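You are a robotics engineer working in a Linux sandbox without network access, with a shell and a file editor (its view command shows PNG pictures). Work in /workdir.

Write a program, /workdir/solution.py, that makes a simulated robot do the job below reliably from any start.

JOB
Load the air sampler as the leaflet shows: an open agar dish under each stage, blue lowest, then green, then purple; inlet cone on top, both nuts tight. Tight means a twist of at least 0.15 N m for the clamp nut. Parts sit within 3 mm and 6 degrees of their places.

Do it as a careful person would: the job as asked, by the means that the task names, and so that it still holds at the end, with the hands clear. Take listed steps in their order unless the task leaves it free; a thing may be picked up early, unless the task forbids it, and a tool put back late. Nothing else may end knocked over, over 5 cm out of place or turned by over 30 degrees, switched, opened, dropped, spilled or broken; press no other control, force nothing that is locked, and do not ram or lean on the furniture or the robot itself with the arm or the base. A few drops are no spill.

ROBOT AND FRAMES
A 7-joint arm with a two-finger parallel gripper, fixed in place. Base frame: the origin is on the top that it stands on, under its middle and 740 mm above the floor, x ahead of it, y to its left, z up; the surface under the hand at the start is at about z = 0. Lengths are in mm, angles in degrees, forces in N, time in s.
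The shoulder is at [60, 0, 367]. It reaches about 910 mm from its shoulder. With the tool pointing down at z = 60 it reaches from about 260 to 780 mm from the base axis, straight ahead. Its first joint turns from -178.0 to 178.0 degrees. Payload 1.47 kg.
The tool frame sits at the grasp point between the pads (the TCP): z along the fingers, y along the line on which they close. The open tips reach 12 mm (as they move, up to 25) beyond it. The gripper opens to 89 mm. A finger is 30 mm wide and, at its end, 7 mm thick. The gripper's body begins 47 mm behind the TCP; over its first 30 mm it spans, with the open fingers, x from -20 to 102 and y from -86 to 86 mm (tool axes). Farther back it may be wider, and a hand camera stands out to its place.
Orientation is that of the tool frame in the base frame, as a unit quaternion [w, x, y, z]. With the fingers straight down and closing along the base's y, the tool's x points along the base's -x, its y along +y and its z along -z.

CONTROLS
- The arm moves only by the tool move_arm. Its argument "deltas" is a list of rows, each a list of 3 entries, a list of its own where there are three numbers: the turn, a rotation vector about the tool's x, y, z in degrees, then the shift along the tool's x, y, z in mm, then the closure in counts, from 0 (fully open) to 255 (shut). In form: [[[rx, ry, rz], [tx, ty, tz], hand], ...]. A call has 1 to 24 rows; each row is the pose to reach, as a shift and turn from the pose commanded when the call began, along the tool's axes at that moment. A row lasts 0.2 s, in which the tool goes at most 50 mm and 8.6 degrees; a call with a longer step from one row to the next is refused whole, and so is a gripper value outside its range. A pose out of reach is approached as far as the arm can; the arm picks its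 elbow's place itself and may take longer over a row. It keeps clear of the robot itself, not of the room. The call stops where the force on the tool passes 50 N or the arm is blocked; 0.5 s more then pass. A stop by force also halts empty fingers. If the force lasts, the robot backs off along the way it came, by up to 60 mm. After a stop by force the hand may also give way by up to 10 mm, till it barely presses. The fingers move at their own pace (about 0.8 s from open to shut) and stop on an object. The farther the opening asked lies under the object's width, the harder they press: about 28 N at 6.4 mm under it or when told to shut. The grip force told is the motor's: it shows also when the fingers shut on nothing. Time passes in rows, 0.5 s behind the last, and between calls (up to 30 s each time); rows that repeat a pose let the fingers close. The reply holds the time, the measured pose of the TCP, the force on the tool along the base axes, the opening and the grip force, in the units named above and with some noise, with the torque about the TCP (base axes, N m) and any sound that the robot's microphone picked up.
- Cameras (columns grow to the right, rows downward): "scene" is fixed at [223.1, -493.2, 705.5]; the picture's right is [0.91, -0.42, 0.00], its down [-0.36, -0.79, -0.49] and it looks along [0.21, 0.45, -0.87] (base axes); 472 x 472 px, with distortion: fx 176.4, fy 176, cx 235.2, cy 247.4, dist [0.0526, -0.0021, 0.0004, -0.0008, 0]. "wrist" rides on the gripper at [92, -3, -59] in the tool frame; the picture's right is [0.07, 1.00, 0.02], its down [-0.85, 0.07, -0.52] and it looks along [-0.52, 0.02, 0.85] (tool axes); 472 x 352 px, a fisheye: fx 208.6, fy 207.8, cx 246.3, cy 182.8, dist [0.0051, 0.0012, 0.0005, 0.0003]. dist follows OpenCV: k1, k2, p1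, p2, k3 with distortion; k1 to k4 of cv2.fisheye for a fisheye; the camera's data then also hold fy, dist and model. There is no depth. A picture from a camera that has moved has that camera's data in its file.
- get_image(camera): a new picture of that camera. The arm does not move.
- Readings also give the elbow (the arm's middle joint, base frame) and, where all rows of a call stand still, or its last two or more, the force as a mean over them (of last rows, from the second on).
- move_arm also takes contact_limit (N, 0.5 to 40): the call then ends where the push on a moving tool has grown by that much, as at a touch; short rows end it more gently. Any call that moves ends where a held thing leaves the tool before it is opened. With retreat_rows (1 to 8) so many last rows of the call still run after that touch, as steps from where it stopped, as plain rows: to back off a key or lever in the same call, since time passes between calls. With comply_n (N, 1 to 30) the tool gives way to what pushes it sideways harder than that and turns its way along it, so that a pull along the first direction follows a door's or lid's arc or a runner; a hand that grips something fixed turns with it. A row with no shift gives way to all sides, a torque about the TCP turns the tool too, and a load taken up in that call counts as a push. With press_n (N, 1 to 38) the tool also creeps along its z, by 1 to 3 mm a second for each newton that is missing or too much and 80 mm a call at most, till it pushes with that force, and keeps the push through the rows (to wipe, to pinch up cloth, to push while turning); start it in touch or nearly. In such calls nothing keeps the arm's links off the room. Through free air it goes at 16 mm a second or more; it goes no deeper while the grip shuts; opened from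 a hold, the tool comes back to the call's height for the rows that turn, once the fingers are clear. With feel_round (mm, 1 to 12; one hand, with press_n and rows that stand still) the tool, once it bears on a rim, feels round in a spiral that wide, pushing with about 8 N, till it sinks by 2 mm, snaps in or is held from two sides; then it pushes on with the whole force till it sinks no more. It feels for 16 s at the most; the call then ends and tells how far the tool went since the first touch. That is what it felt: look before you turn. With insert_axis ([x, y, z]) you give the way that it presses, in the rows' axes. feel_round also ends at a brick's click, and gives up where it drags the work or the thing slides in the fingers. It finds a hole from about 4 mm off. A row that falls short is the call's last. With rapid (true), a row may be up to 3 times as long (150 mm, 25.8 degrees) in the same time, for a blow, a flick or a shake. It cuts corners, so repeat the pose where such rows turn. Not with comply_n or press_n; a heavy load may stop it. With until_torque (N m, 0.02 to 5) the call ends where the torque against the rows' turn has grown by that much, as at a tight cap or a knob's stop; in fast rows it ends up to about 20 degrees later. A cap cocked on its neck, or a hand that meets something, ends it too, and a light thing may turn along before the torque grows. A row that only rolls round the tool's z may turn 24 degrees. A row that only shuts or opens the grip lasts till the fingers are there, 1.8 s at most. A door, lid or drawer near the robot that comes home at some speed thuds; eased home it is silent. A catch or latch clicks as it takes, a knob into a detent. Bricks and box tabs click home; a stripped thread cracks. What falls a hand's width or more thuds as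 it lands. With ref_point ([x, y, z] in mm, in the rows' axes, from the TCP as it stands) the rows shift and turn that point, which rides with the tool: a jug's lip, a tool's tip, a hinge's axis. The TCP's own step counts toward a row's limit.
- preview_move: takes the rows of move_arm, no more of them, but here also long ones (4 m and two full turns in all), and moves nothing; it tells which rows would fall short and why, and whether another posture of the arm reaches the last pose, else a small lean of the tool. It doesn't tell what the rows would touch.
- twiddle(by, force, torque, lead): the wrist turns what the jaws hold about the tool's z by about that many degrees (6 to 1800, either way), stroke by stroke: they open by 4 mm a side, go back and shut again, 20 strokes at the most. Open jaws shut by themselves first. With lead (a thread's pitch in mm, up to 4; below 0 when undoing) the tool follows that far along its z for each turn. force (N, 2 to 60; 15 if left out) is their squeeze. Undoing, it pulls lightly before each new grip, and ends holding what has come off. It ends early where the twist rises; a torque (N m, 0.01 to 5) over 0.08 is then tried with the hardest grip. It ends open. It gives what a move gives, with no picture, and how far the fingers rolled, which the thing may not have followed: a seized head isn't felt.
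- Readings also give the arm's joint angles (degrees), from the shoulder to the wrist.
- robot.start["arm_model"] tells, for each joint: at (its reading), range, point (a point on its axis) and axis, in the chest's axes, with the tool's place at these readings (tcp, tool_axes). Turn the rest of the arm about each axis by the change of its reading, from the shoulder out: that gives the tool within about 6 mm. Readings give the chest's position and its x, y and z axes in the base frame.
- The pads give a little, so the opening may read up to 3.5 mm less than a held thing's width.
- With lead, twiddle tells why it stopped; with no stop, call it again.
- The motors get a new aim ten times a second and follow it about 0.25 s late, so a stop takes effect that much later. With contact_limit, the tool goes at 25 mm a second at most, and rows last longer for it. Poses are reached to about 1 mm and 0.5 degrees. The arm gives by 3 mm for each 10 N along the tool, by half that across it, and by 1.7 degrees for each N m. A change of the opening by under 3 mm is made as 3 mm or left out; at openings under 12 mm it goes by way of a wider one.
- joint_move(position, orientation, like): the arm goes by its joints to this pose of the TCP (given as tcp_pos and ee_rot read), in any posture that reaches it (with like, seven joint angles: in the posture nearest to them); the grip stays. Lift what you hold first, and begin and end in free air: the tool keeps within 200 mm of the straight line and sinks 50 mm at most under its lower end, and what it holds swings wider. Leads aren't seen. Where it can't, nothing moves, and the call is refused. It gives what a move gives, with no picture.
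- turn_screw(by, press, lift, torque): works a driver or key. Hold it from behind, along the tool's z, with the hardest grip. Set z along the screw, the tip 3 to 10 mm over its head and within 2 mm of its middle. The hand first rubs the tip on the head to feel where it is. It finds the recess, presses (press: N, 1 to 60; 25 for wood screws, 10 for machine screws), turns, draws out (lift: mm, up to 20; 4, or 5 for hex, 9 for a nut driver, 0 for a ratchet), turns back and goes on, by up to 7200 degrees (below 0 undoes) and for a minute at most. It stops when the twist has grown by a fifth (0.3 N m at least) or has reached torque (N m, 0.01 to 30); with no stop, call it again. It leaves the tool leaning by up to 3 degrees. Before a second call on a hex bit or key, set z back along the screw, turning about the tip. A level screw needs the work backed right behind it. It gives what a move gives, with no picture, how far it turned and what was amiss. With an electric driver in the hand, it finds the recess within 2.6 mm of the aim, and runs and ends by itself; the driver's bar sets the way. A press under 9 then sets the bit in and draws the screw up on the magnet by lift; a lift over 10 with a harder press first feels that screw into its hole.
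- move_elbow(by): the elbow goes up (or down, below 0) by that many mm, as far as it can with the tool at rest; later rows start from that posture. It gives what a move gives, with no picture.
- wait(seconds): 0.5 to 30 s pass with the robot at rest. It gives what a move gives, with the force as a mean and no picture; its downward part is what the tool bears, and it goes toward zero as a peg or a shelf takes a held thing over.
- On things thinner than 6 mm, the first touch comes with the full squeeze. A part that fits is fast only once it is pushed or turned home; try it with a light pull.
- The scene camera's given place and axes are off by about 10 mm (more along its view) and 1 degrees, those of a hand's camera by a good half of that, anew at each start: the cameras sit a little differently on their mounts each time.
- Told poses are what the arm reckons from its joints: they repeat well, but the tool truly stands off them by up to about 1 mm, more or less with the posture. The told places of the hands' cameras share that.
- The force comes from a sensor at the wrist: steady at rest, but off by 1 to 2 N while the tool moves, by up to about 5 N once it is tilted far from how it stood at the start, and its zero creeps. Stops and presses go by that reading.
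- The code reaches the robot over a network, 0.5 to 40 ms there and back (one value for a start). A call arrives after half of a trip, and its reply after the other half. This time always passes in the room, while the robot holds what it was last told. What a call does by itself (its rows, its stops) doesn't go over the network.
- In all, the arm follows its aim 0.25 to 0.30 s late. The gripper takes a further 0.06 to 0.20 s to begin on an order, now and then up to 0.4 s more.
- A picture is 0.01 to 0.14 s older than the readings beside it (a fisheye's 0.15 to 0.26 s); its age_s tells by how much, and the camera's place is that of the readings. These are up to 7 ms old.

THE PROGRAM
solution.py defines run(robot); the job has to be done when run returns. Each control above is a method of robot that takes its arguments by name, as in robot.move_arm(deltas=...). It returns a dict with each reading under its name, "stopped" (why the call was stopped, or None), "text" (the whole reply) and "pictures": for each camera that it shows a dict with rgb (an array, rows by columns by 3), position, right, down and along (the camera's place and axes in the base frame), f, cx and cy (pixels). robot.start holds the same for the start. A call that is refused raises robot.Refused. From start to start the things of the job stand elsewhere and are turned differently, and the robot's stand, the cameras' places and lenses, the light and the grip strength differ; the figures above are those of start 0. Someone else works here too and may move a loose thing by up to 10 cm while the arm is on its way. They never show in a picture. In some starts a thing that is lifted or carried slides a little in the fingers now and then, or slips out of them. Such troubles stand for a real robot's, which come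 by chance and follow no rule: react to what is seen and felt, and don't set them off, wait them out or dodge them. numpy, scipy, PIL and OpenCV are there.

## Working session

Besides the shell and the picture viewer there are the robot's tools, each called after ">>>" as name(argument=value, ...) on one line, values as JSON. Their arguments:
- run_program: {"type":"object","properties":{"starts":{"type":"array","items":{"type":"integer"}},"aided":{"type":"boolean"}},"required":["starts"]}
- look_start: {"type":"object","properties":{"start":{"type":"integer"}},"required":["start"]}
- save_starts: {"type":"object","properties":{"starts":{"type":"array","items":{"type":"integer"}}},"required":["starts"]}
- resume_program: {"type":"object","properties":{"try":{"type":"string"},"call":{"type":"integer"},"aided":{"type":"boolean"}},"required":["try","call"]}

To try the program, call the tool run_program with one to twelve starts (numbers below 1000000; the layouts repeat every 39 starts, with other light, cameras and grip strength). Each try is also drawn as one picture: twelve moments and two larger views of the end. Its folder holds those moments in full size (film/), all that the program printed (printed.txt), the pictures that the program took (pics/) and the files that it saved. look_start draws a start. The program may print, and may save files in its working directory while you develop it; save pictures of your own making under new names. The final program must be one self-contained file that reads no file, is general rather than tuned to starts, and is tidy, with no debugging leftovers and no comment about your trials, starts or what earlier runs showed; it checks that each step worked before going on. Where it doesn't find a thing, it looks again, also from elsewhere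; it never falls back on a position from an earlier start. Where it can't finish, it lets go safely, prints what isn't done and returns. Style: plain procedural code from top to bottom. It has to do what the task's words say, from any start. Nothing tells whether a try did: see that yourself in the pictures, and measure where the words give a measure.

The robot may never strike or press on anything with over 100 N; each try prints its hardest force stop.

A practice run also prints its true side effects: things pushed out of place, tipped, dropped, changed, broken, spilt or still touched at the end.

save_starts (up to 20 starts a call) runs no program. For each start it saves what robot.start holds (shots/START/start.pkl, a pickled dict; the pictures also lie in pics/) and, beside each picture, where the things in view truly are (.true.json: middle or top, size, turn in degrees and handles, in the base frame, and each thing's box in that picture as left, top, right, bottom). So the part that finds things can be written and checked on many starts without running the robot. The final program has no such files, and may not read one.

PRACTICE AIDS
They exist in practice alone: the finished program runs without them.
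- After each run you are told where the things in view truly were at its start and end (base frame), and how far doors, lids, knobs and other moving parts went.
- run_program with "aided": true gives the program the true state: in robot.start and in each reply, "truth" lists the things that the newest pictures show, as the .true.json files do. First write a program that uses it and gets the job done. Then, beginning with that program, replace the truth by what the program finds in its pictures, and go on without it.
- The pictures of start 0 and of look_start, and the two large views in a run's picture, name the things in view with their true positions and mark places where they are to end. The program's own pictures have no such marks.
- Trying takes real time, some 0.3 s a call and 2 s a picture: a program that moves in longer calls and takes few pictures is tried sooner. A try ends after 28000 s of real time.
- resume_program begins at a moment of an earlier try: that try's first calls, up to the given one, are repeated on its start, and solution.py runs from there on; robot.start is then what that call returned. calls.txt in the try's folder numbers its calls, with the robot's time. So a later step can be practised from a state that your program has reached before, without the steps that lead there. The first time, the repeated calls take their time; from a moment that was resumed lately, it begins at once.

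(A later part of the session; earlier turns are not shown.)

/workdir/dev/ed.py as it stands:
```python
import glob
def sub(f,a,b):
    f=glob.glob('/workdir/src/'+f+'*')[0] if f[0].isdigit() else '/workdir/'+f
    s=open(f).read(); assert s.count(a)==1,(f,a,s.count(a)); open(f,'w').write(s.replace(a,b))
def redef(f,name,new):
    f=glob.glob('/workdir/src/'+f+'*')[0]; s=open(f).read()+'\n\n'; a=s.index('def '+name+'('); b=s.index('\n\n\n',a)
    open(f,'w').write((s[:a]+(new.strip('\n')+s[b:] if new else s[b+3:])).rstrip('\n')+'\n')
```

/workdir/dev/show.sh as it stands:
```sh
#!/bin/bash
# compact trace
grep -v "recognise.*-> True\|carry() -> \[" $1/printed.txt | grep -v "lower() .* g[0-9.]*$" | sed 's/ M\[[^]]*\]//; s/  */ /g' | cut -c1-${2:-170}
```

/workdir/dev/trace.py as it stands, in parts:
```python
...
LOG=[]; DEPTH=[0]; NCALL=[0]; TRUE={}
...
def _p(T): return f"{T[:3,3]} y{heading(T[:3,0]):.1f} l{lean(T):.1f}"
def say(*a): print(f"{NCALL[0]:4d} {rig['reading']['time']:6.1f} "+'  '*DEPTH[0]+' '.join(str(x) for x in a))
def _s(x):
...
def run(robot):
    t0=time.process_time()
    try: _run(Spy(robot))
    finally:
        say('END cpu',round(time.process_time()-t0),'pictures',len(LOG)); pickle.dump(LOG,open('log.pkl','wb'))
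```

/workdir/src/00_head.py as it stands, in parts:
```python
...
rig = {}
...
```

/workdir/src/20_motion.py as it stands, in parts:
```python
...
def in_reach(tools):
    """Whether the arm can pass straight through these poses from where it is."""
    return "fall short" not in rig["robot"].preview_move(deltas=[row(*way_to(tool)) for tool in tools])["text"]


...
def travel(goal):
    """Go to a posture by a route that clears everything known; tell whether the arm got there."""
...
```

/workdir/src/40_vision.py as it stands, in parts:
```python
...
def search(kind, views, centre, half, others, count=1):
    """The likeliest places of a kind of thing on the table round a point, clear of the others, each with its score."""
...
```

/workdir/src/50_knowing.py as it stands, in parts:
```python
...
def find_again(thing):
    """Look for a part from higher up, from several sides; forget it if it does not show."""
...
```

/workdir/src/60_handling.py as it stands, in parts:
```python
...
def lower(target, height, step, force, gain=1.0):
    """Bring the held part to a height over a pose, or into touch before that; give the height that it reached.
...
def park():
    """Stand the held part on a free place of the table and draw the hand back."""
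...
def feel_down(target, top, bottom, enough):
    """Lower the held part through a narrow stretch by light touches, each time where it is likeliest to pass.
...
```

>>> run_program(starts=[0,1,2,3,4,5], aided=true)

```text
start 0: the program ran to its end; ended at 1152 s after 651 calls; force stops 0; side effects: none; picture: runs/014_start0/film.png
truly, at the start (base frame, mm): blood agar dish middle [466.0, 207.0, 6.0], turned -144.0 degrees; fine sieve stage middle [153.0, -168.0, 12.0], turned 15.0 degrees; blood agar dish middle [268.0, 570.0, 6.0], turned -140.0 degrees; medium sieve stage middle [325.0, -6.0, 12.0], turned 134.0 degrees; blood agar dish middle [384.0, 365.0, 6.0], turned -75.0 degrees; coarse sieve stage middle [467.0, 19.0, 12.0], turned 33.0 degrees; inlet cone middle [319.0, -217.0, 25.0], turned 111.0 degrees; clamp nut middle [461.0, 508.0, 8.0], turned 85.0 degrees; clamp nut middle [229.0, 350.0, 8.0], turned -16.0 degrees; sampler pump middle [352.0, 216.0, 78.0], turned -108.0 degrees; leaflet middle [614.0, 259.0, 132.0], turned -82.0 degrees
truly, at the end (base frame, mm): fine sieve stage middle [352.0, 216.0, 74.0], turned 72.0 degrees; medium sieve stage middle [352.0, 216.0, 98.0], turned -108.0 degrees; coarse sieve stage middle [353.0, 216.0, 122.0], turned 72.0 degrees; inlet cone middle [352.0, 216.0, 158.0], turned -108.0 degrees; clamp nut middle [337.0, 168.0, 152.0], turned 27.0 degrees; clamp nut middle [368.0, 263.0, 152.0], turned 67.0 degrees; sampler pump middle [352.0, 216.0, 78.0], turned -108.0 degrees; leaflet middle [614.0, 259.0, 132.0], turned -82.0 degrees
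> True [ 0.5  0.1 32.7] swing[-0.8  0.1] like0.71 ERR[0.4 0.3 1.1] yaw-0.0 tilt1
 610  923.2     pump_in_place(view84) -> True off[0.6, -0.7, -0.4] like0.72 ERR[ 1.2  0.3 -0.4] yaw-0.1 tilt0
 611  924.6       lower() -> 12.53 of 13 miss[-0.2 -0.8] F[0.4, -0.1, 0.1] M[0.04, 0.05, 0.01] g27.7
 612  925.8       lower() -> 9.03 of 8.6 miss[-0.2  0.8] F[0.4, -0.2, 0.1] M[0.05, 0.06, 0.02] g27.2
 613  926.5       lower() -> 7.93 of 8.3 miss[0.  0.3] F[0.5, 0.1, 0.3] M[0.01, 0.07, 0.02] g27.2
 614  930.0       lower() -> 0.83 of -3 miss[-0.4  0.1] F[0.4, -0.4, 0.3] M[0.06, 0.11, 0.0] g27.3 STOP
 614  930.0     feel_down() -> True (6, -3, 3.0) off[-0.2, -0.35] [-0.39, 0.08]
 616  931.0     see_in_hand(view85) -> True [ 0.6  0.3 33.2] swing[-1.  0.] like0.65 ERR[-0.   0.3 -0.1] yaw-0.0 tilt0
 616  931.0   insert -> True 
 617  931.0     ! twiddle fingers rolled: 1080.0 | strokes: 7 [337.1, 168.5, 180.4] op 40.8 g 0.0
 618  994.7     ! twiddle fingers rolled: 900.0 | strokes: 6 [337.2, 168.3, 177.8] op 40.8 g 0.1
 618 1055.4   screw(5.50) -> ['5.50', '0'] 
 622 1058.5   seated(nut@[337.2 168.3 144.1] y7.3 l0.0, view86) -> True off[-0.   0.5  0.3 -0.3 -0.4  0.1] like0.75 ERR[0.1 0.7 0.4] yaw-0.0 tilt0
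 622 1058.5 load -> True 
 622 1058.5 tighten(nut@[337.2 168.3 144.1] y7.3 l0.0)
 626 1065.4   pump_in_place(view87) -> True off[0.26, -0.1, -0.18] like0.78 ERR[ 0.6  0.1 -0.4] yaw0.1 tilt0
 628 1069.0     ! twiddle fingers rolled: 223.0 | strokes: 4 | stopped: the twist at the wrist rose to the torque asked for [336.1, 168.4, 175.7] op 38.4 g 0.1
 628 1094.2   screw(9) -> ['0.62', '0.22'] 
 630 1096.3 tighten -> ['0.62', '0.22'] 
 630 1096.3 tighten(nut@[367.6 263.5 144.1] y27.3 l0.0)
 635 1101.2   pump_in_place(view88) -> True off[0.19, 0.09, -0.34] like0.82 ERR[ 0.4  0.1 -0.4] yaw-0.1 tilt0
 637 1104.8     ! twiddle fingers rolled: 162.0 | strokes: 3 | stopped: the twist at the wrist rose to the torque asked for [367.0, 263.6, 176.5] op 39.1 g 0.0
 637 1122.5   screw(9) -> ['0.45', '0.22'] 
 639 1124.7 tighten -> ['0.45', '0.22'] 
 639 1124.7 tighten(nut@[337.2 168.3 144.1] y7.3 l0.0)
 644 1130.9   pump_in_place(view89) -> True off[0.42, -0.08, -0.16] like0.76 ERR[ 0.6  0.3 -0.4] yaw0.1 tilt0
 646 1134.6     ! twiddle fingers rolled: 21.0 | strokes: 2 | stopped: the twist at the wrist rose to the torque asked for [336.1, 168.0, 176.5] op 40.5 g 0.1
 646 1148.0   screw(9) -> ['0.06', '0.22'] 
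 648 1150.2 tighten -> ['0.06', '0.22'] 
 651 1152.3 END cpu 58 pictures 91

start 1: the program ran to its end; ended at 820 s after 399 calls; force stops 0; side effects: none; picture: runs/014_start1/film.png
truly, at the start (base frame, mm): blood agar dish middle [300.0, 347.0, -1.0], turned 119.0 degrees; fine sieve stage middle [394.0, -23.0, 5.0], turned -62.0 degrees; blood agar dish middle [85.0, 550.0, -1.0], turned 132.0 degrees; medium sieve stage middle [191.0, -289.0, 5.0], turned -118.0 degrees; blood agar dish middle [238.0, 423.0, -1.0], turned 70.0 degrees; coarse sieve stage middle [174.0, -5.0, 5.0], turned -59.0 degrees; inlet cone middle [373.0, -223.0, 18.0], turned -71.0 degrees; clamp nut middle [231.0, 548.0, 1.0], turned -67.0 degrees; clamp nut middle [331.0, 535.0, 1.0], turned -22.0 degrees; sampler pump middle [306.0, 169.0, 71.0], turned -73.0 degrees; leaflet middle [504.0, 211.0, 125.0], turned -73.0 degrees
truly, at the end (base frame, mm): fine sieve stage middle [307.0, 170.0, 67.0], turned 107.0 degrees; medium sieve stage middle [306.0, 170.0, 91.0], turned 107.0 degrees; coarse sieve stage middle [307.0, 170.0, 115.0], turned 107.0 degrees; inlet cone middle [306.0, 169.0, 152.0], turned -74.0 degrees; clamp nut middle [320.0, 121.0, 145.0], turned -121.0 degrees; clamp nut middle [292.0, 217.0, 145.0], turned 8.0 degrees; sampler pump middle [306.0, 169.0, 71.0], turned -73.0 degrees; leaflet middle [504.0, 211.0, 125.0], turned -73.0 degrees
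.2     carry() -> [320.5 122.  142.8] y22.0 l0.0 
 359  596.2     see_in_hand(view70) -> True [-0.3 -0.1 32.9] swing[-0.9  0.1] like0.72 ERR[-0.5 -0.2  0.3] yaw0.0 tilt1
 359  596.2     pump_in_place(view70) -> True off[-0.01, -0.55, 0.26] like0.71 ERR[ 0.5  1.  -0.2] yaw0.2 tilt0
 360  597.8       lower() -> 13.14 of 13 miss[-0.6 -0.3] F[0.8, 0.4, -0.7] M[-0.07, 0.13, 0.0] g22.6
 361  599.1       lower() -> 8.63 of 8.6 miss[-0.  -0.2] F[1.1, 0.5, -0.7] M[-0.07, 0.17, 0.0] g22.0
 362  602.7       lower() -> -0.07 of -3 miss[-0.4 -0.3] F[1.3, -0.8, -1.8] M[-0.09, 0.19, 0.0] g21.5 STOP
 362  602.7     feel_down() -> True (6, -3, 3.0) off[-0.28, -0.4] [-0.42, -0.26]
 364  603.7     see_in_hand(view71) -> True [-0.1  0.  32.8] swing[-2.1  0.1] like0.74 ERR[-0.7  0.9 -0.2] yaw0.0 tilt0
 364  603.7   insert -> True 
 365  603.7     ! twiddle fingers rolled: 1140.0 | strokes: 7 [320.4, 122.0, 171.9] op 40.7 g 0.1
 366  668.0     ! twiddle fingers rolled: 840.0 | strokes: 6 [320.9, 121.8, 169.0] op 40.7 g 0.1
 366  728.5   screw(5.50) -> ['5.50', '0'] 
 370  731.5   seated(nut@[320.5 122.  137.3] y22.0 l0.0, view72) -> True off[-0.   0.2 -0.   0.6  0.4 -0.1] like0.73 ERR[-0.5  1.2  0.2] yaw0.0 tilt0
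 370  731.5 load -> True 
 370  731.5 tighten(nut@[320.5 122.  137.3] y22.0 l0.0)
 374  738.2   pump_in_place(view73) -> True off[0.17, -0.01, 0.05] like0.84 ERR[-0.1  1.  -0.2] yaw0.0 tilt0
 376  741.7     ! twiddle fingers rolled: 225.0 | strokes: 3 | stopped: the twist at the wrist rose to the torque asked for [320.3, 121.2, 168.8] op 39.2 g 0.1
 376  759.6   screw(9) -> ['0.62', '0.22'] 
 378  761.7 tighten -> ['0.62', '0.22'] 
 378  761.7 tighten(nut@[291.3 217.7 137.3] y22.0 l0.0)
 383  768.7   pump_in_place(view74) -> True off[0.11, -0.04, 0.12] like0.82 ERR[-0.1  1.  -0.2] yaw0.1 tilt0
 385  772.3     ! twiddle fingers rolled: 212.0 | strokes: 3 | stopped: the twist at the wrist rose to the torque asked for [291.3, 217.7, 168.6] op 40.0 g 0.0
 385  790.4   screw(9) -> ['0.59', '0.22'] 
 387  792.4 tighten -> ['0.59', '0.22'] 
 387  792.4 tighten(nut@[320.5 122.  137.3] y22.0 l0.0)
 392  799.5   pump_in_place(view75) -> True off[0.09, 0.3, 0.01] like0.84 ERR[-0.4  0.8 -0.2] yaw-0.0 tilt0
 394  803.1     ! twiddle fingers rolled: 21.0 | strokes: 2 | stopped: the twist at the wrist rose to the torque asked for [320.0, 121.0, 169.9] op 40.5 g 0.1
 394  816.0   screw(9) -> ['0.06', '0.22'] 
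 396  818.0 tighten -> ['0.06', '0.22'] 
 399  820.2 END cpu 50 pictures 77

start 2: the program ran to its end; ended at 896 s after 425 calls; force stops 0; side effects: none; picture: runs/014_start2/film.png
truly, at the start (base frame, mm): blood agar dish middle [485.0, -288.0, -2.0], turned -7.0 degrees; fine sieve stage middle [170.0, -218.0, 3.0], turned -159.0 degrees; blood agar dish middle [620.0, -189.0, -2.0], turned -151.0 degrees; medium sieve stage middle [-99.0, -200.0, 3.0], turned 165.0 degrees; blood agar dish middle [708.0, -223.0, -2.0], turned 172.0 degrees; coarse sieve stage middle [185.0, -400.0, 3.0], turned -30.0 degrees; inlet cone middle [-7.0, -334.0, 16.0], turned 169.0 degrees; clamp nut middle [594.0, -239.0, 0.0], turned -149.0 degrees; clamp nut middle [451.0, 3.0, 0.0], turned -78.0 degrees; leaflet middle [405.0, -527.0, 124.0], turned -167.0 degrees; sampler pump middle [320.0, -302.0, 70.0], turned -126.0 degrees
truly, at the end (base frame, mm): fine sieve stage middle [320.0, -303.0, 65.0], turned 54.0 degrees; medium sieve stage middle [320.0, -303.0, 89.0], turned 54.0 degrees; coarse sieve stage middle [320.0, -303.0, 113.0], turned -126.0 degrees; inlet cone middle [320.0, -302.0, 150.0], turned -126.0 degrees; clamp nut middle [349.0, -262.0, 144.0], turned 110.0 degrees; clamp nut middle [290.0, -343.0, 144.0], turned 120.0 degrees; sampler pump middle [320.0, -302.0, 70.0], turned -126.0 degrees; leaflet middle [405.0, -527.0, 124.0], turned -167.0 degrees
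miss[-0. -0.] F[0.1, 0.5, -0.2] M[-0.09, 0.0, 0.0] g27.4
 384  644.4       lower() -> 9.63 of 8.6 miss[ 0.5 -0.4] F[0.1, 0.6, -0.2] M[-0.1, 0.01, 0.0] g27.0
 385  645.2       lower() -> 7.23 of 8.3 miss[-0.3  0.6] F[0.1, 0.7, -0.4] M[-0.11, 0.01, 0.0] g27.0
 386  646.0       lower() -> 8.33 of 8 miss[ 0.5 -0.3] F[-0.1, 0.7, -0.5] M[-0.12, -0.01, 0.0] g27.4
 387  649.5       lower() -> 0.13 of -3 miss[ 0.5 -0.3] F[0.2, 0.7, -0.2] M[-0.1, -0.04, -0.01] g25.8 STOP
 387  649.5     feel_down() -> True (6, -3, 3.0) off[0.18, -0.56] [0.52, -0.28]
 389  650.6     see_in_hand(view73) -> True [-0.2  0.3 32.6] swing[-0.4 -0. ] like0.69 ERR[-0.6 -0.2  1.2] yaw0.0 tilt0
 389  650.6   insert -> True 
 390  650.6     ! twiddle fingers rolled: 1011.0 | strokes: 8 [290.8, -343.4, 172.1] op 39.1 g 0.0
 391  720.2     ! twiddle fingers rolled: 940.0 | strokes: 6 [289.9, -343.5, 168.7] op 38.4 g 0.0
 392  780.8     ! twiddle fingers rolled: 29.0 | strokes: 1 [290.0, -343.1, 168.6] op 37.7 g 0.2
 392  793.1   screw(5.50) -> ['5.50', '0'] 
 396  796.2   seated(nut@[ 290.2 -342.8  136.3] y-101.0 l0.0, view74) -> True off[-0.4 -0.3 -0.3 -0.7  0.2  0. ] like0.78 ERR[-0.   0.6 -0. ] yaw0.0 tilt0
 396  796.2 load -> True 
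 396  796.2 tighten(nut@[ 290.2 -342.8  136.3] y-101.0 l0.0)
 400  801.3   pump_in_place(view75) -> True off[0.19, -0.08, -0.31] like0.84 ERR[-0.2 -0.3  0.8] yaw-0.4 tilt0
 402  804.9     ! twiddle fingers rolled: 244.0 | strokes: 4 | stopped: the twist at the wrist rose to the torque asked for [289.3, -343.0, 168.1] op 40.1 g 0.2
 402  832.5   screw(9) -> ['0.68', '0.22'] 
 404  834.6 tighten -> ['0.68', '0.22'] 
 404  834.6 tighten(nut@[ 349.  -262.   136.3] y-116.0 l0.0)
 409  839.0   pump_in_place(view76) -> True off[-0.27, 0.44, -0.3] like0.84 ERR[-0.9 -0.4  0.8] yaw-0.3 tilt0
 411  842.6     ! twiddle fingers rolled: 195.0 | strokes: 3 | stopped: the twist at the wrist rose to the torque asked for [349.0, -261.9, 168.9] op 40.1 g 0.0
 411  870.1   screw(9) -> ['0.54', '0.22'] 
 413  872.3 tighten -> ['0.54', '0.22'] 
 413  872.3 tighten(nut@[ 290.2 -342.8  136.3] y-101.0 l0.0)
 418  876.6   pump_in_place(view77) -> True off[0.12, 0.05, -0.33] like0.84 ERR[-0.4 -0.3  0.8] yaw-0.4 tilt0
 420  880.2     ! twiddle fingers rolled: 1.0 | strokes: 2 | stopped: the twist at the wrist rose to the torque asked for [290.2, -342.6, 169.1] op 38.4 g 0.0
 420  891.8   screw(9) -> ['0.00', '0.22'] 
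 422  893.9 tighten -> ['0.00', '0.22'] 
 425  896.1 END cpu 52 pictures 79

start 3: the program ran to its end; ended at 815 s after 382 calls; force stops 0; side effects: none; picture: runs/014_start3/film.png
truly, at the start (base frame, mm): blood agar dish middle [663.0, 96.0, -2.0], turned 17.0 degrees; fine sieve stage middle [367.0, -227.0, 4.0], turned -12.0 degrees; blood agar dish middle [422.0, 263.0, -2.0], turned 171.0 degrees; medium sieve stage middle [303.0, -110.0, 4.0], turned -163.0 degrees; blood agar dish middle [707.0, 309.0, -2.0], turned 61.0 degrees; coarse sieve stage middle [480.0, -126.0, 4.0], turned 73.0 degrees; inlet cone middle [292.0, -352.0, 17.0], turned 126.0 degrees; clamp nut middle [634.0, 269.0, 0.0], turned -80.0 degrees; clamp nut middle [369.0, 147.0, 0.0], turned -163.0 degrees; sampler pump middle [432.0, 29.0, 70.0], turned -136.0 degrees; leaflet middle [656.0, -188.0, 125.0], turned -129.0 degrees
truly, at the end (base frame, mm): fine sieve stage middle [431.0, 29.0, 66.0], turned 44.0 degrees; medium sieve stage middle [432.0, 30.0, 90.0], turned -136.0 degrees; coarse sieve stage middle [431.0, 30.0, 114.0], turned -136.0 degrees; inlet cone middle [431.0, 29.0, 151.0], turned -136.0 degrees; clamp nut middle [395.0, -6.0, 144.0], turned 170.0 degrees; clamp nut middle [467.0, 64.0, 145.0], turned 91.0 degrees; sampler pump middle [431.0, 29.0, 70.0], turned -136.0 degrees; leaflet middle [656.0, -188.0, 125.0], turned -129.0 degrees
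p_in_place(view66) -> True off[0.1, -0.9, -0.06] like0.66 ERR[ 1.2 -0.3 -0.1] yaw0.5 tilt0
 340  576.5       lower() -> 13.09 of 13 miss[ 0.1 -0.4] F[0.3, 0.3, 0.2] M[0.0, 0.03, 0.0] g16.1
 341  577.6       lower() -> 8.38 of 8.6 miss[-0.4  0.6] F[0.5, 0.3, 0.0] M[0.01, 0.06, -0.01] g16.6
 342  578.4       lower() -> 8.48 of 8.3 miss[-0.1  0.5] F[0.4, 0.4, 0.2] M[-0.01, 0.03, -0.01] g16.5
 343  579.1       lower() -> 8.59 of 8 miss[ 0.5 -0.2] F[0.6, 0.3, 0.3] M[0.0, 0.07, -0.01] g16.6
 344  582.4       lower() -> 1.09 of -3 miss[ 0.1 -0.1] F[0.0, 1.0, 0.3] M[-0.01, 0.04, 0.02] g15.7 STOP
 344  582.4     feel_down() -> True (6, -3, 3.0) off[0.03, 0.09] [0.08, -0.07]
 346  583.5     see_in_hand(view67) -> True [-0.4  0.1 33.2] swing[-1.3  0. ] like0.63 ERR[0.  0.  0.4] yaw0.0 tilt0
 346  583.5   insert -> True 
 347  583.5     ! twiddle fingers rolled: 1080.0 | strokes: 7 [396.4, -5.8, 172.3] op 39.3 g 0.0
 348  646.9     ! twiddle fingers rolled: 900.0 | strokes: 6 [396.2, -5.8, 169.8] op 38.4 g 0.2
 348  707.0   screw(5.50) -> ['5.50', '0'] 
 352  710.1   seated(nut@[395.8  -5.9 136.4] y-10.5 l0.0, view68) -> True off[-0.1  0.2 -0.  -0.4 -0.1  0.1] like0.76 ERR[-0.3  0.4  0.4] yaw0.0 tilt0
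 352  710.1 load -> True 
 352  710.1 tighten(nut@[395.8  -5.9 136.4] y-10.5 l0.0)
 357  717.9   pump_in_place(view69) -> True off[0.29, 0.11, 0.0] like0.80 ERR[ 0.6  0.5 -0.1] yaw0.5 tilt0
 359  721.5     ! twiddle fingers rolled: 263.0 | strokes: 4 | stopped: the twist at the wrist rose to the torque asked for [395.9, -5.8, 168.6] op 40.4 g 0.1
 359  747.2   screw(9) -> ['0.73', '0.22'] 
 361  749.3 tighten -> ['0.73', '0.22'] 
 361  749.3 tighten(nut@[467.1  64.3 136.5] y-5.5 l0.0)
 366  753.5   pump_in_place(view70) -> True off[0.03, 0.19, 0.09] like0.82 ERR[ 0.3  0.4 -0.1] yaw0.6 tilt0
 368  757.0     ! twiddle fingers rolled: 225.0 | strokes: 4 | stopped: it turns too hard, or the strokes slip, at about 0.21 N m [466.8, 64.3, 168.0] op 39.3 g 0.0
 368  787.9   screw(9) -> ['0.62', '0.21'] 
 370  790.0 tighten -> ['0.62', '0.21'] 
 370  790.0 tighten(nut@[395.8  -5.9 136.4] y-10.5 l0.0)
 375  795.4   pump_in_place(view71) -> True off[0.26, 0.13, -0.07] like0.80 ERR[ 0.5  0.5 -0.1] yaw0.5 tilt0
 377  799.0     ! twiddle fingers rolled: 0.0 | strokes: 2 | stopped: the twist at the wrist rose to the torque asked for [395.5, -5.5, 168.8] op 39.6 g 0.0
 377  810.4   screw(9) -> ['0.00', '0.22'] 
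 379  812.5 tighten -> ['0.00', '0.22'] 
 382  814.7 END cpu 49 pictures 73

start 4: the program ran to its end; ended at 1240 s after 728 calls; force stops 0; side effects: none; picture: runs/014_start4/film.png
truly, at the start (base frame, mm): blood agar dish middle [277.0, 204.0, 6.0], turned 134.0 degrees; fine sieve stage middle [452.0, -138.0, 12.0], turned 35.0 degrees; blood agar dish middle [360.0, 300.0, 6.0], turned -153.0 degrees; medium sieve stage middle [205.0, -244.0, 12.0], turned 179.0 degrees; blood agar dish middle [240.0, 504.0, 6.0], turned -172.0 degrees; coarse sieve stage middle [218.0, -43.0, 12.0], turned 118.0 degrees; inlet cone middle [463.0, -329.0, 25.0], turned -31.0 degrees; clamp nut middle [109.0, 319.0, 8.0], turned -169.0 degrees; clamp nut middle [390.0, 224.0, 8.0], turned 150.0 degrees; sampler pump middle [355.0, 41.0, 78.0], turned -70.0 degrees; leaflet middle [608.0, 191.0, 132.0], turned -83.0 degrees; cover slip carton middle [712.0, -395.0, 11.0], turned -78.0 degrees
truly, at the end (base frame, mm): fine sieve stage middle [356.0, 41.0, 74.0], turned -70.0 degrees; medium sieve stage middle [356.0, 41.0, 97.0], turned 110.0 degrees; coarse sieve stage middle [355.0, 41.0, 121.0], turned 109.0 degrees; inlet cone middle [356.0, 41.0, 158.0], turned -70.0 degrees; clamp nut middle [372.0, -6.0, 152.0], turned -71.0 degrees; clamp nut middle [338.0, 88.0, 152.0], turned 123.0 degrees; sampler pump middle [355.0, 41.0, 78.0], turned -70.0 degrees; leaflet middle [608.0, 191.0, 132.0], turned -83.0 degrees
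32.2] swing[0.3 0.1] like0.78 ERR[0.  0.1 1. ] yaw-0.0 tilt1
 688 1001.0     pump_in_place(view81) -> True off[-0.12, 0.0, -0.04] like0.83 ERR[-0.2  0.4 -0.6] yaw0.4 tilt0
 689 1002.3       lower() -> 12.66 of 13 miss[-0.1 -0.1] F[-0.6, -0.4, -0.4] M[0.08, -0.08, -0.02] g27.8
 690 1003.4       lower() -> 8.66 of 8.6 miss[-0.2 -0.1] F[-0.6, -0.4, -0.6] M[0.08, -0.09, -0.02] g26.9
 691 1007.1       lower() -> 0.46 of -3 miss[ 0.1 -0.1] F[0.8, -0.2, -2.9] M[-0.02, -0.08, -0.09] g26.2 STOP
 691 1007.1     feel_down() -> True (6, -3, 3.0) off[0.16, -0.01] [0.11, -0.12]
 693 1008.1     see_in_hand(view82) -> True [ 0.1  0.1 32.4] swing[0.5 0.1] like0.73 ERR[-0.2 -0.6  0. ] yaw-0.0 tilt0
 693 1008.1   insert -> True 
 694 1008.1     ! twiddle fingers rolled: 1050.0 | strokes: 7 [372.4, -5.4, 179.3] op 38.1 g 0.1
 695 1070.0     ! twiddle fingers rolled: 900.0 | strokes: 6 [371.9, -5.8, 176.3] op 38.3 g 0.1
 696 1129.4     ! twiddle fingers rolled: 30.0 | strokes: 1 [371.8, -5.9, 176.5] op 37.5 g 0.0
 696 1141.5   screw(5.50) -> ['5.50', '0'] 
 700 1144.7   seated(nut@[372.2  -5.4 143.9] y-129.6 l0.0, view83) -> True off[ 0.1 -0.3  0.2 -0.2 -0.   0. ] like0.80 ERR[-0.1  0.7  0.1] yaw-0.0 tilt0
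 700 1144.7 load -> True 
 700 1144.7 tighten(nut@[372.2  -5.4 143.9] y-129.6 l0.0)
 704 1149.2   pump_in_place(view84) -> True off[-0.09, 0.01, -0.47] like0.86 ERR[-0.2  0.4 -0.6] yaw-0.1 tilt0
 706 1152.7     ! twiddle fingers rolled: 262.0 | strokes: 4 | stopped: the twist at the wrist rose to the torque asked for [372.6, -5.9, 175.7] op 40.5 g 0.0
 706 1179.2   screw(9) -> ['0.73', '0.22'] 
 708 1181.4 tighten -> ['0.73', '0.22'] 
 708 1181.4 tighten(nut@[337.3  88.3 143.9] y-84.6 l0.0)
 712 1185.5   pump_in_place(view85) -> True off[-0.28, 0.31, -0.2] like0.81 ERR[-0.5  0.1 -0.6] yaw0.2 tilt0
 714 1189.0     ! twiddle fingers rolled: 105.0 | strokes: 4 | stopped: the twist at the wrist rose to the torque asked for [337.8, 88.3, 176.4] op 40.5 g 0.1
 714 1214.6   screw(9) -> ['0.29', '0.22'] 
 716 1216.7 tighten -> ['0.29', '0.22'] 
 716 1216.7 tighten(nut@[372.2  -5.4 143.9] y-129.6 l0.0)
 721 1220.8   pump_in_place(view86) -> True off[-0.39, 0.07, -0.45] like0.85 ERR[-0.2  0.1 -0.6] yaw-0.1 tilt0
 723 1224.3     ! twiddle fingers rolled: 2.0 | strokes: 2 | stopped: the twist at the wrist rose to the torque asked for [371.8, -5.7, 176.4] op 40.8 g 0.0
 723 1235.8   screw(9) -> ['0.01', '0.22'] 
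 725 1237.8 tighten -> ['0.01', '0.22'] 
 728 1239.9 END cpu 58 pictures 88

start 5: the program ran to its end; ended at 871 s after 428 calls; force stops 0; side effects: none; picture: runs/014_start5/film.png
truly, at the start (base frame, mm): blood agar dish middle [328.0, 204.0, 0.0], turned -85.0 degrees; fine sieve stage middle [216.0, -115.0, 6.0], turned -142.0 degrees; blood agar dish middle [693.0, 241.0, 0.0], turned -2.0 degrees; medium sieve stage middle [297.0, -195.0, 6.0], turned 75.0 degrees; blood agar dish middle [592.0, 75.0, 0.0], turned 78.0 degrees; coarse sieve stage middle [188.0, 65.0, 6.0], turned -172.0 degrees; inlet cone middle [163.0, -407.0, 19.0], turned 7.0 degrees; clamp nut middle [575.0, 264.0, 2.0], turned 13.0 degrees; clamp nut middle [551.0, 176.0, 2.0], turned -135.0 degrees; sampler pump middle [461.0, 17.0, 72.0], turned -138.0 degrees
truly, at the end (base frame, mm): fine sieve stage middle [461.0, 18.0, 68.0], turned -137.0 degrees; medium sieve stage middle [461.0, 17.0, 92.0], turned -137.0 degrees; coarse sieve stage middle [460.0, 17.0, 116.0], turned -138.0 degrees; inlet cone middle [460.0, 17.0, 153.0], turned -138.0 degrees; clamp nut middle [424.0, -17.0, 146.0], turned -71.0 degrees; clamp nut middle [497.0, 51.0, 146.0], turned -110.0 degrees; sampler pump middle [460.0, 17.0, 72.0], turned -138.0 degrees; leaflet middle [579.0, -267.0, 127.0], turned -146.0 degrees
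5  641.9     carry() -> [423.7 -17.1 143.7] y-7.5 l0.0 
 387  642.9     see_in_hand(view74) -> True [-0.3  0.3 32.8] swing[-1.1 -0. ] like0.61 ERR[ 0.2 -0.   0.9] yaw-0.0 tilt1
 387  642.9     pump_in_place(view74) -> True off[0.15, -0.86, 0.24] like0.69 ERR[ 0.3 -0.9 -0.3] yaw-0.3 tilt0
 388  644.3       lower() -> 12.66 of 13 miss[-0.8  0.2] F[0.3, 0.1, 0.2] M[-0.01, 0.06, 0.03] g21.6
 389  645.4       lower() -> 8.86 of 8.6 miss[ 0.1 -0.5] F[0.1, 0.3, 0.2] M[-0.06, 0.03, 0.03] g22.7
 390  648.7       lower() -> 1.46 of -3 miss[-0.1  0.1] F[0.6, 0.5, -0.2] M[0.02, 0.05, 0.05] g16.8 STOP
 390  648.7     feel_down() -> True (6, -3, 3.0) off[-0.1, -0.13] [-0.11, 0.11]
 392  649.7     see_in_hand(view75) -> True [-0.1  0.4 33.4] swing[-1.6 -0. ] like0.61 ERR[-0.3 -0.1  0.6] yaw-0.0 tilt0
 392  649.7   insert -> True 
 393  649.7     ! twiddle fingers rolled: 1070.0 | strokes: 7 [424.4, -17.0, 174.7] op 38.4 g 0.2
 394  712.5     ! twiddle fingers rolled: 900.0 | strokes: 6 [423.2, -16.9, 172.4] op 38.4 g 0.1
 394  772.7   screw(5.50) -> ['5.47', '0'] 
 398  775.8   seated(nut@[423.7 -17.1 138.2] y-7.5 l0.0, view76) -> True off[-0.3  0.   0.7 -0.6  0.2  0.1] like0.80 ERR[-0.6 -0.1  1. ] yaw-0.0 tilt0
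 398  775.8 load -> True 
 398  775.8 tighten(nut@[423.7 -17.1 138.2] y-7.5 l0.0)
 403  783.5   pump_in_place(view77) -> True off[0.24, -0.26, 0.1] like0.79 ERR[ 0.9 -0.4 -0.3] yaw-0.4 tilt0
 405  787.0     ! twiddle fingers rolled: 241.0 | strokes: 4 | stopped: the twist at the wrist rose to the torque asked for [424.1, -16.9, 170.7] op 40.5 g 0.0
 405  814.6   screw(9) -> ['0.67', '0.22'] 
 407  816.7 tighten -> ['0.67', '0.22'] 
 407  816.7 tighten(nut@[497.4  50.4 138.2] y2.5 l0.0)
 412  821.1   pump_in_place(view78) -> True off[0.19, 0.05, 0.12] like0.83 ERR[ 0.7 -0.2 -0.3] yaw0.6 tilt0
 414  824.7     ! twiddle fingers rolled: 183.0 | strokes: 3 | stopped: the twist at the wrist rose to the torque asked for [497.4, 51.6, 170.4] op 39.1 g 0.1
 414  843.0   screw(9) -> ['0.51', '0.22'] 
 416  845.1 tighten -> ['0.51', '0.22'] 
 416  845.1 tighten(nut@[423.7 -17.1 138.2] y-7.5 l0.0)
 421  851.6   pump_in_place(view79) -> True off[0.17, 0.3, 0.1] like0.78 ERR[ 0.5 -0.  -0.3] yaw0.6 tilt0
 423  855.2     ! twiddle fingers rolled: 1.0 | strokes: 2 | stopped: the twist at the wrist rose to the torque asked for [423.1, -16.9, 171.1] op 38.4 g 0.2
 423  867.1   screw(9) -> ['0.00', '0.22'] 
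 425  869.2 tighten -> ['0.00', '0.22'] 
 428  871.4 END cpu 56 pictures 81
```

```bash
cd /workdir/dev && python3 - <<'E'
from ed import *
sub('dev/trace.py','''def say(*a): print(f"{NCALL[0]:4d} {rig['reading']['time']:6.1f} "+'  '*DEPTH[0]+' '.join(str(x) for x in a))''','''OUT=[]
def say(*a): OUT.append(f"{NCALL[0]:4d} {rig['reading']['time']:6.1f} "+'  '*DEPTH[0]+' '.join(str(x) for x in a))''')
sub('dev/trace.py',"pickle.dump(LOG,open('log.pkl','wb'))","pickle.dump(LOG,open('log.pkl','wb')); open('trace.txt','w').write('\\n'.join(OUT)+'\\n')")
E
for d in ../runs/014_*; do cp $d/printed.txt $d/trace.txt; done; sed -i 's/printed.txt/trace.txt/' show.sh
cat > summ.py <<'E'
import sys,glob,re
for d in sorted(glob.glob(f'/workdir/runs/{sys.argv[1]}_*'),key=lambda d:int(d.split('start')[1])):
    out=[];n=0;odd=[]
    for l in open(d+'/trace.txt'):
        if m:=re.search(r' load\((\w+)',l): out.append(' '+m[1][:2]+':')
        if 'lower() ->' in l and 'STOP' in l: n+=1
        if 'feel_down()' in l: out.append(f"{n}{'' if 'True' in l else 'X'},"); n=0
        if 'pick -> None' in l: out.append('p!')
        if re.search(r'grip\(.*False',l): out.append('g!')
        if ' park(' in l: out.append('P'); 
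        if 'park ->' in l: n=0
        if 'find_again(' in l: out.append('F')
        if 'take_stock' in l: out.append('T')
        if 'insert -> False' in l: out.append('i!')
        if re.search(r'see_in_hand.*-> False',l): out.append('h!')
        if re.search(r'seated.*-> False',l): out.append('s!')
        if re.search(r'pump_in_place.*-> False',l): out.append('m!')
        if re.search(r'recognise.*-> False',l): out.append('r!')
        if m:=re.search(r"tighten -> \['(.*)', '(.*)'\]",l): out.append(f' {m[1]}/{m[2]}')
        if ('!' in l and 'twiddle fingers' not in l) or 'travel(' in l or 'in_reach(' in l or 'sound' in l: odd.append(' '.join(l.split())[:170])
        if 'END' in l: out.append(' t'+l.split()[1])
    print(d.split('/')[-1],''.join(out))
    for o in odd[:int(sys.argv[2]) if len(sys.argv)>2 else 4]: print('     ',o)
E
python3 summ.py 014 8
```

```text
014_start0 T di:1, bl:P0,1, di:1, gr:1,1, di:1, pu:0,1, co:1, nu:18X,18X,18X,i!P0,h!i!P1, nu:1, 0.62/0.22 0.45/0.22 0.06/0.22 t1152.3
      524 698.7 !TRUE TILT clamp nut [345.0, 421.0, 11.0] 45
      529 702.8 !TRUE TILT clamp nut [345.0, 421.0, 11.0] 45
      557 739.8 ! move_arm out of reach, approached as far as the arm can: row 1 (row 1: the arm is stretched; short by 15.0 mm and 0.0 degrees) [349.2, 446.9, 35.6] op 43.2 g 
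014_start1 T di:1, bl:0,1, di:1, gr:0,1, di:1, pu:P0,1, co:1, nu:1, nu:1, 0.62/0.22 0.59/0.22 0.06/0.22 t820.2
014_start2 T di:1, bl:0,1, di:1, gr:P0,1, di:1, pu:g!p!0,1, co:2, nu:1, nu:1, 0.68/0.22 0.54/0.22 0.00/0.22 t896.1
014_start3 T di:1, bl:0,1, di:1, gr:0,1, di:1, pu:0,1, co:1, nu:1, nu:1, 0.73/0.22 0.62/0.21 0.00/0.22 t814.7
014_start4 T di:1, bl:0,1, di:1, gr:0,1, di:g!p!1, pu:P0,1, co:18X,18X,2, nu:1, nu:18X,18X,18X,i!P1, 0.73/0.22 0.29/0.22 0.01/0.22 t1239.9
      200 280.0 ! move_arm stopped in row 5: the held thing left the tool; the commanded pose is now the measured one [239.9, 503.5, 102.6] op 44.8 g 0.0
014_start5 T di:1, bl:P0,1, di:1, gr:0,1, di:1, pu:P0,1, co:1, nu:1, nu:1, 0.67/0.22 0.51/0.22 0.00/0.22 t871.4
```

```bash
cd /workdir && f(){ sed 's/ M\[[^]]*\]//; s/  */ /g' runs/$1/trace.txt | awk "\$1>=$2 && \$1<=$3" | cut -c1-190; }; grep -n "load(nut" runs/014_start0/trace.txt | head -1; f 014_start0 318 352; echo ...;  f 014_start0 510 560 | grep -v lower; echo; grep -B4 -A6 "grip.*False" runs/014_start2/trace.txt runs/014_start4/trace.txt -h | sed 's/  */ /g'| cut -c1-190
```

```text
178: 315  433.1 load(nut, 50, 156, 150)
 320 439.9 recognise(nut@[229.5 350. -0.4] y0.0 l0.0, view61) -> True [229.6 349.6 -0.4] y3.7 l0.0 like0.83 ERR[ 0.6 -0.4 -0.4] yaw0.0 tilt0
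 325 444.1 recognise(nut@[229.6 349.6 -0.4] y3.7 l0.0, view62) -> True [229.4 349.6 -0.4] y-0.7 l0.0 like0.82 ERR[ 0.4 -0.4 -0.4] yaw0.0 tilt0
 329 450.3 grip(nut@[229.6 349.6 -0.4] y3.7 l0.0) -> True op25.8 F[-0.5, 0.0, 0.3] g27.3
 329 450.3 pick -> way cost26 lean0 direct=True 
 331 451.4 see_in_hand(view63) -> True [ 0.9 0.1 32.4] swing[-0.7 0.2] like0.60 ERR[0.1 0.2 0.4] yaw0.0 tilt0
 331 451.4 insert(50, 156, 150)
 334 454.2 carry() -> [367.6 263.5 149.6] y17.3 l0.0 
 336 455.3 see_in_hand(view64) -> True [-7.2 0.2 31.5] swing[36.6 0.3] like0.57 ERR[-2.1 -7.2 1.4] yaw0.0 tilt1
 336 455.3 pump_in_place(view64) -> True off[0.22, -0.61, -0.28] like0.75 ERR[ 1. -0.1 -0.4] yaw-0.0 tilt0
 337 457.7 lower() -> 13.05 of 13 miss[-0.4 -0.2] F[-0.5, 0.3, -0.5] g27.1
 338 458.9 lower() -> 8.96 of 8.6 miss[ 0.4 -0.4] F[-0.3, 0.3, -0.3] g26.5
 339 459.6 lower() -> 7.95 of 8.3 miss[-0.2 0.6] F[-0.3, 0.4, -0.3] g27.1
 340 460.4 lower() -> 7.95 of 8 miss[ 0.8 -0. ] F[-0.4, 0.1, -0.2] g26.7
 341 461.8 lower() -> 7.45 of -3 miss[0.6 0.1] F[-0.3, 0.1, 0.2] g26.8 STOP
 342 462.8 lower() -> 9.74 of 10.053419665052905 miss[-1.1 -0.2] F[-0.4, 0.2, -0.2] g27.1
 343 463.5 lower() -> 9.66 of 9.753419665052906 miss[1.1 0.4] F[-0.4, 0.2, -0.4] g27.0
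 344 464.3 lower() -> 9.56 of 9.453419665052905 miss[-0.5 -0.1] F[-0.4, 0.3, -0.3] g26.2
 345 466.3 lower() -> 7.46 of -3 miss[-0.8 -0.2] F[-0.4, 0.1, 0.3] g26.9 STOP
 346 467.2 lower() -> 10.43 of 10.057130522533475 miss[-0.4 -0.3] F[-0.4, 0.1, -0.2] g26.8
 347 468.2 lower() -> 9.04 of 9.757130522533476 miss[ 0.4 -0.5] F[-0.3, 0.2, -0.4] g27.0
 348 469.1 lower() -> 9.53 of 9.457130522533475 miss[-0. 0.3] F[-0.3, 0.2, -0.3] g27.3
 349 471.4 lower() -> 6.63 of -3 miss[0.1 2.2] F[0.1, 1.0, -0.1] g27.3 STOP
 350 472.6 lower() -> 8.81 of 9.225929150176404 miss[-0.6 -0.2] F[-0.3, 0.4, -0.2] g27.4
 351 473.4 lower() -> 8.90 of 8.925929150176405 miss[-0.5 -0. ] F[-0.2, 0.4, -0.3] g27.1
 352 474.2 lower() -> 8.89 of 8.625929150176404 miss[ 0.7 -0.2] F[-0.3, 0.3, -0.2] g26.9
...
 512 681.8 carry() -> [345.2 422.8 -0.4] y0.0 l0.0 
 514 682.9 see_in_hand(view67) -> True [-7.1 -0. 32.3] swing[37.5 0.5] like0.56 ERR[-0.7 -0.9 5.6] yaw0.0 tilt38
 514 682.9 recognise(nut@[461.6 508.4 -0.4] y-1.4 l0.0, view67) -> True [461.5 508.6 -0.4] y-1.4 l0.0 like0.83 ERR[ 0.5 0.6 -0.4] yaw-0.0 tilt0
 518 691.1 park -> None 
 518 691.1 pick(nut@[345.2 422.8 -0.4] y0.0 l0.0)
 524 698.7 !TRUE TILT clamp nut [345.0, 421.0, 11.0] 45
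 524 698.7 recognise(nut@[461.5 508.6 -0.4] y-1.4 l0.0, view68) -> True [461.5 508.3 -0.4] y-5.6 l0.0 like0.77 ERR[ 0.5 0.3 -0.4] yaw0.0 tilt0
 524 698.7 recognise(nut@[345.2 422.8 -0.4] y0.0 l0.0, view68) -> True [345.5 422.3 -0.4] y0.0 l0.0 like0.55 ERR[0.5 1.3 7.6] yaw0.0 tilt45
 529 702.8 !TRUE TILT clamp nut [345.0, 421.0, 11.0] 45
 529 702.8 recognise(nut@[345.5 422.3 -0.4] y0.0 l0.0, view69) -> True [346.3 424.1 -0.4] y-2.3 l0.0 like0.41 ERR[1.3 3.1 7.6] yaw0.0 tilt45
 533 709.1 grip(nut@[345.5 422.3 -0.4] y0.0 l0.0) -> True op25.2 F[0.1, 0.0, -0.2] g21.7
 533 709.1 pick -> way cost24 lean0 direct=True 
 535 710.1 see_in_hand(view70) -> True [10. -0.1 36.7] swing[-38.5 0.6] like0.44 ERR[ 6.4 10.7 2.7] yaw0.0 tilt45
 535 710.1 insert(50, 156, 150)
 538 714.1 carry() -> [367.6 263.5 149.6] y-17.7 l0.0 
 540 715.2 see_in_hand(view71) -> True [ 9.5 -0.2 36.9] swing[-37.5 0.7] like0.43 ERR[-1.5 -1.3 -9.8] yaw0.0 tilt3
 540 715.2 pump_in_place(view71) -> True off[0.3, -0.07, 0.4] like0.53 ERR[ 0.5 0.2 -0.4] yaw0.7 tilt0
 543 722.6 feel_down() -> True (6, -3, 3.0) off[1.37, -0.38] [-0.38, 0.14]
 545 723.6 see_in_hand(view72) -> True [11.2 0.1 42.8] swing[-40.4 -0.1] like0.43 ERR[ -3.3 -3.2 -15.1] yaw0.0 tilt4
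 548 727.4 see_in_hand(view73) -> False [11.2 0.1 42.8] swing[-40.4 -0.1] like0.26 ERR[ -2.7 -3. -14.9] yaw0.0 tilt4
 548 727.4 insert -> False 
 548 727.4 park()
 551 731.3 carry() -> [345.2 422.8 -0.4] y20.0 l0.0 
 553 732.4 see_in_hand(view74) -> True [11.3 0.2 42.7] swing[-40.5 -0.1] like0.39 ERR[ -1. -5.5 -15.8] yaw0.0 tilt1
 557 739.8 ! move_arm out of reach, approached as far as the arm can: row 1 (row 1: the arm is stretched; short by 15.0 mm and 0.0 degrees) [349.2, 446.9, 35.6] op 43.2 g 0.0
 557 740.6 park -> None 
 557 740.6 pick(nut@[345.2 422.8 -0.4] y20.0 l0.0)

 245 337.7 load(purple, 0, 149, 110)
 245 337.7 pick(purple@[ 184.5 -399.4 -8.2] y149.9 l0.0)
 250 343.3 recognise(purple@[ 184.5 -399.4 -8.2] y149.9 l0.0, view49) -> True [ 184. -400.7 -8.2] y149.5 l0.0 like0.77 ERR[-1. -0.7 0.8] yaw-0.5 tilt0
 255 347.1 recognise(purple@[ 184. -400.7 -8.2] y149.5 l0.0, view50) -> True [ 138.6 -311.7 -8.2] y147.0 l0.0 like0.73 ERR[-0.4 -0.7 0.8] yaw-0.0 tilt0
 256 348.5 grip(purple@[ 184. -400.7 -8.2] y149.5 l0.0) -> False op76.1 F[0.1, 0.6, -0.1] M[-0.09, 0.01, 0.0] g0.1
 256 348.5 pick -> None 
 256 348.5 pick(purple@[ 138.6 -311.7 -8.2] y147.0 l0.0)
 260 352.6 recognise(purple@[ 138.6 -311.7 -8.2] y147.0 l0.0, view51) -> True [ 138.5 -311.6 -8.2] y147.3 l0.0 like0.76 ERR[-0.5 -0.6 0.8] yaw0.3 tilt0
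 265 356.3 recognise(purple@[ 138.5 -311.6 -8.2] y147.3 l0.0, view52) -> True [ 138.2 -311.6 -8.2] y147.2 l0.0 like0.75 ERR[-0.8 -0.6 0.8] yaw0.2 tilt0
 269 363.7 grip(purple@[ 138.5 -311.6 -8.2] y147.3 l0.0) -> True op60.0 F[0.2, 0.4, -1.0] M[-0.07, 0.03, 0.01] g27.4
 269 363.7 pick -> way cost35 lean0 direct=True 
--
 187 263.7 pick(dish@[239.9 504.8 -0.6] y0.0 l0.0)
 191 270.4 recognise(dish@[239.9 504.8 -0.6] y0.0 l0.0, view39) -> True [239.7 504. -0.6] y0.0 l0.0 like0.87 ERR[-0.3 0. -0.6] yaw-0.0 tilt0
 196 275.2 recognise(dish@[239.7 504. -0.6] y0.0 l0.0, view40) -> True [239.7 504. -0.6] y0.0 l0.0 like0.86 ERR[-0.3 -0. -0.6] yaw-0.0 tilt0
 200 280.0 ! move_arm stopped in row 5: the held thing left the tool; the commanded pose is now the measured one [239.9, 503.5, 102.6] op 44.8 g 0.0
 202 283.4 grip(dish@[239.7 504. -0.6] y0.0 l0.0) -> False op65.9 F[-0.2, -0.2, 0.0] M[0.03, -0.02, 0.0] g0.2
 202 283.4 pick -> None 
 202 283.4 pick(dish@[240.1 503.8 74.2] y-0.1 l0.4)
 206 287.5 recognise(dish@[240.1 503.8 74.2] y-0.1 l0.4, view41) -> True [240.3 502.7 -0.6] y-0.1 l0.0 like0.86 ERR[ 0.3 -0.3 -0.6] yaw0.0 tilt0
 211 292.4 recognise(dish@[240.3 502.7 -0.6] y-0.1 l0.0, view42) -> True [240.1 502.6 -0.6] y-0.1 l0.0 like0.87 ERR[ 0.1 -0.4 -0.6] yaw0.0 tilt0
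 215 298.1 grip(dish@[240.3 502.7 -0.6] y-0.1 l0.0) -> True op48.9 F[-0.1, -0.2, 0.0] M[0.04, -0.02, 0.0] g18.3
 215 298.1 pick -> way cost23 lean0 direct=True 
```

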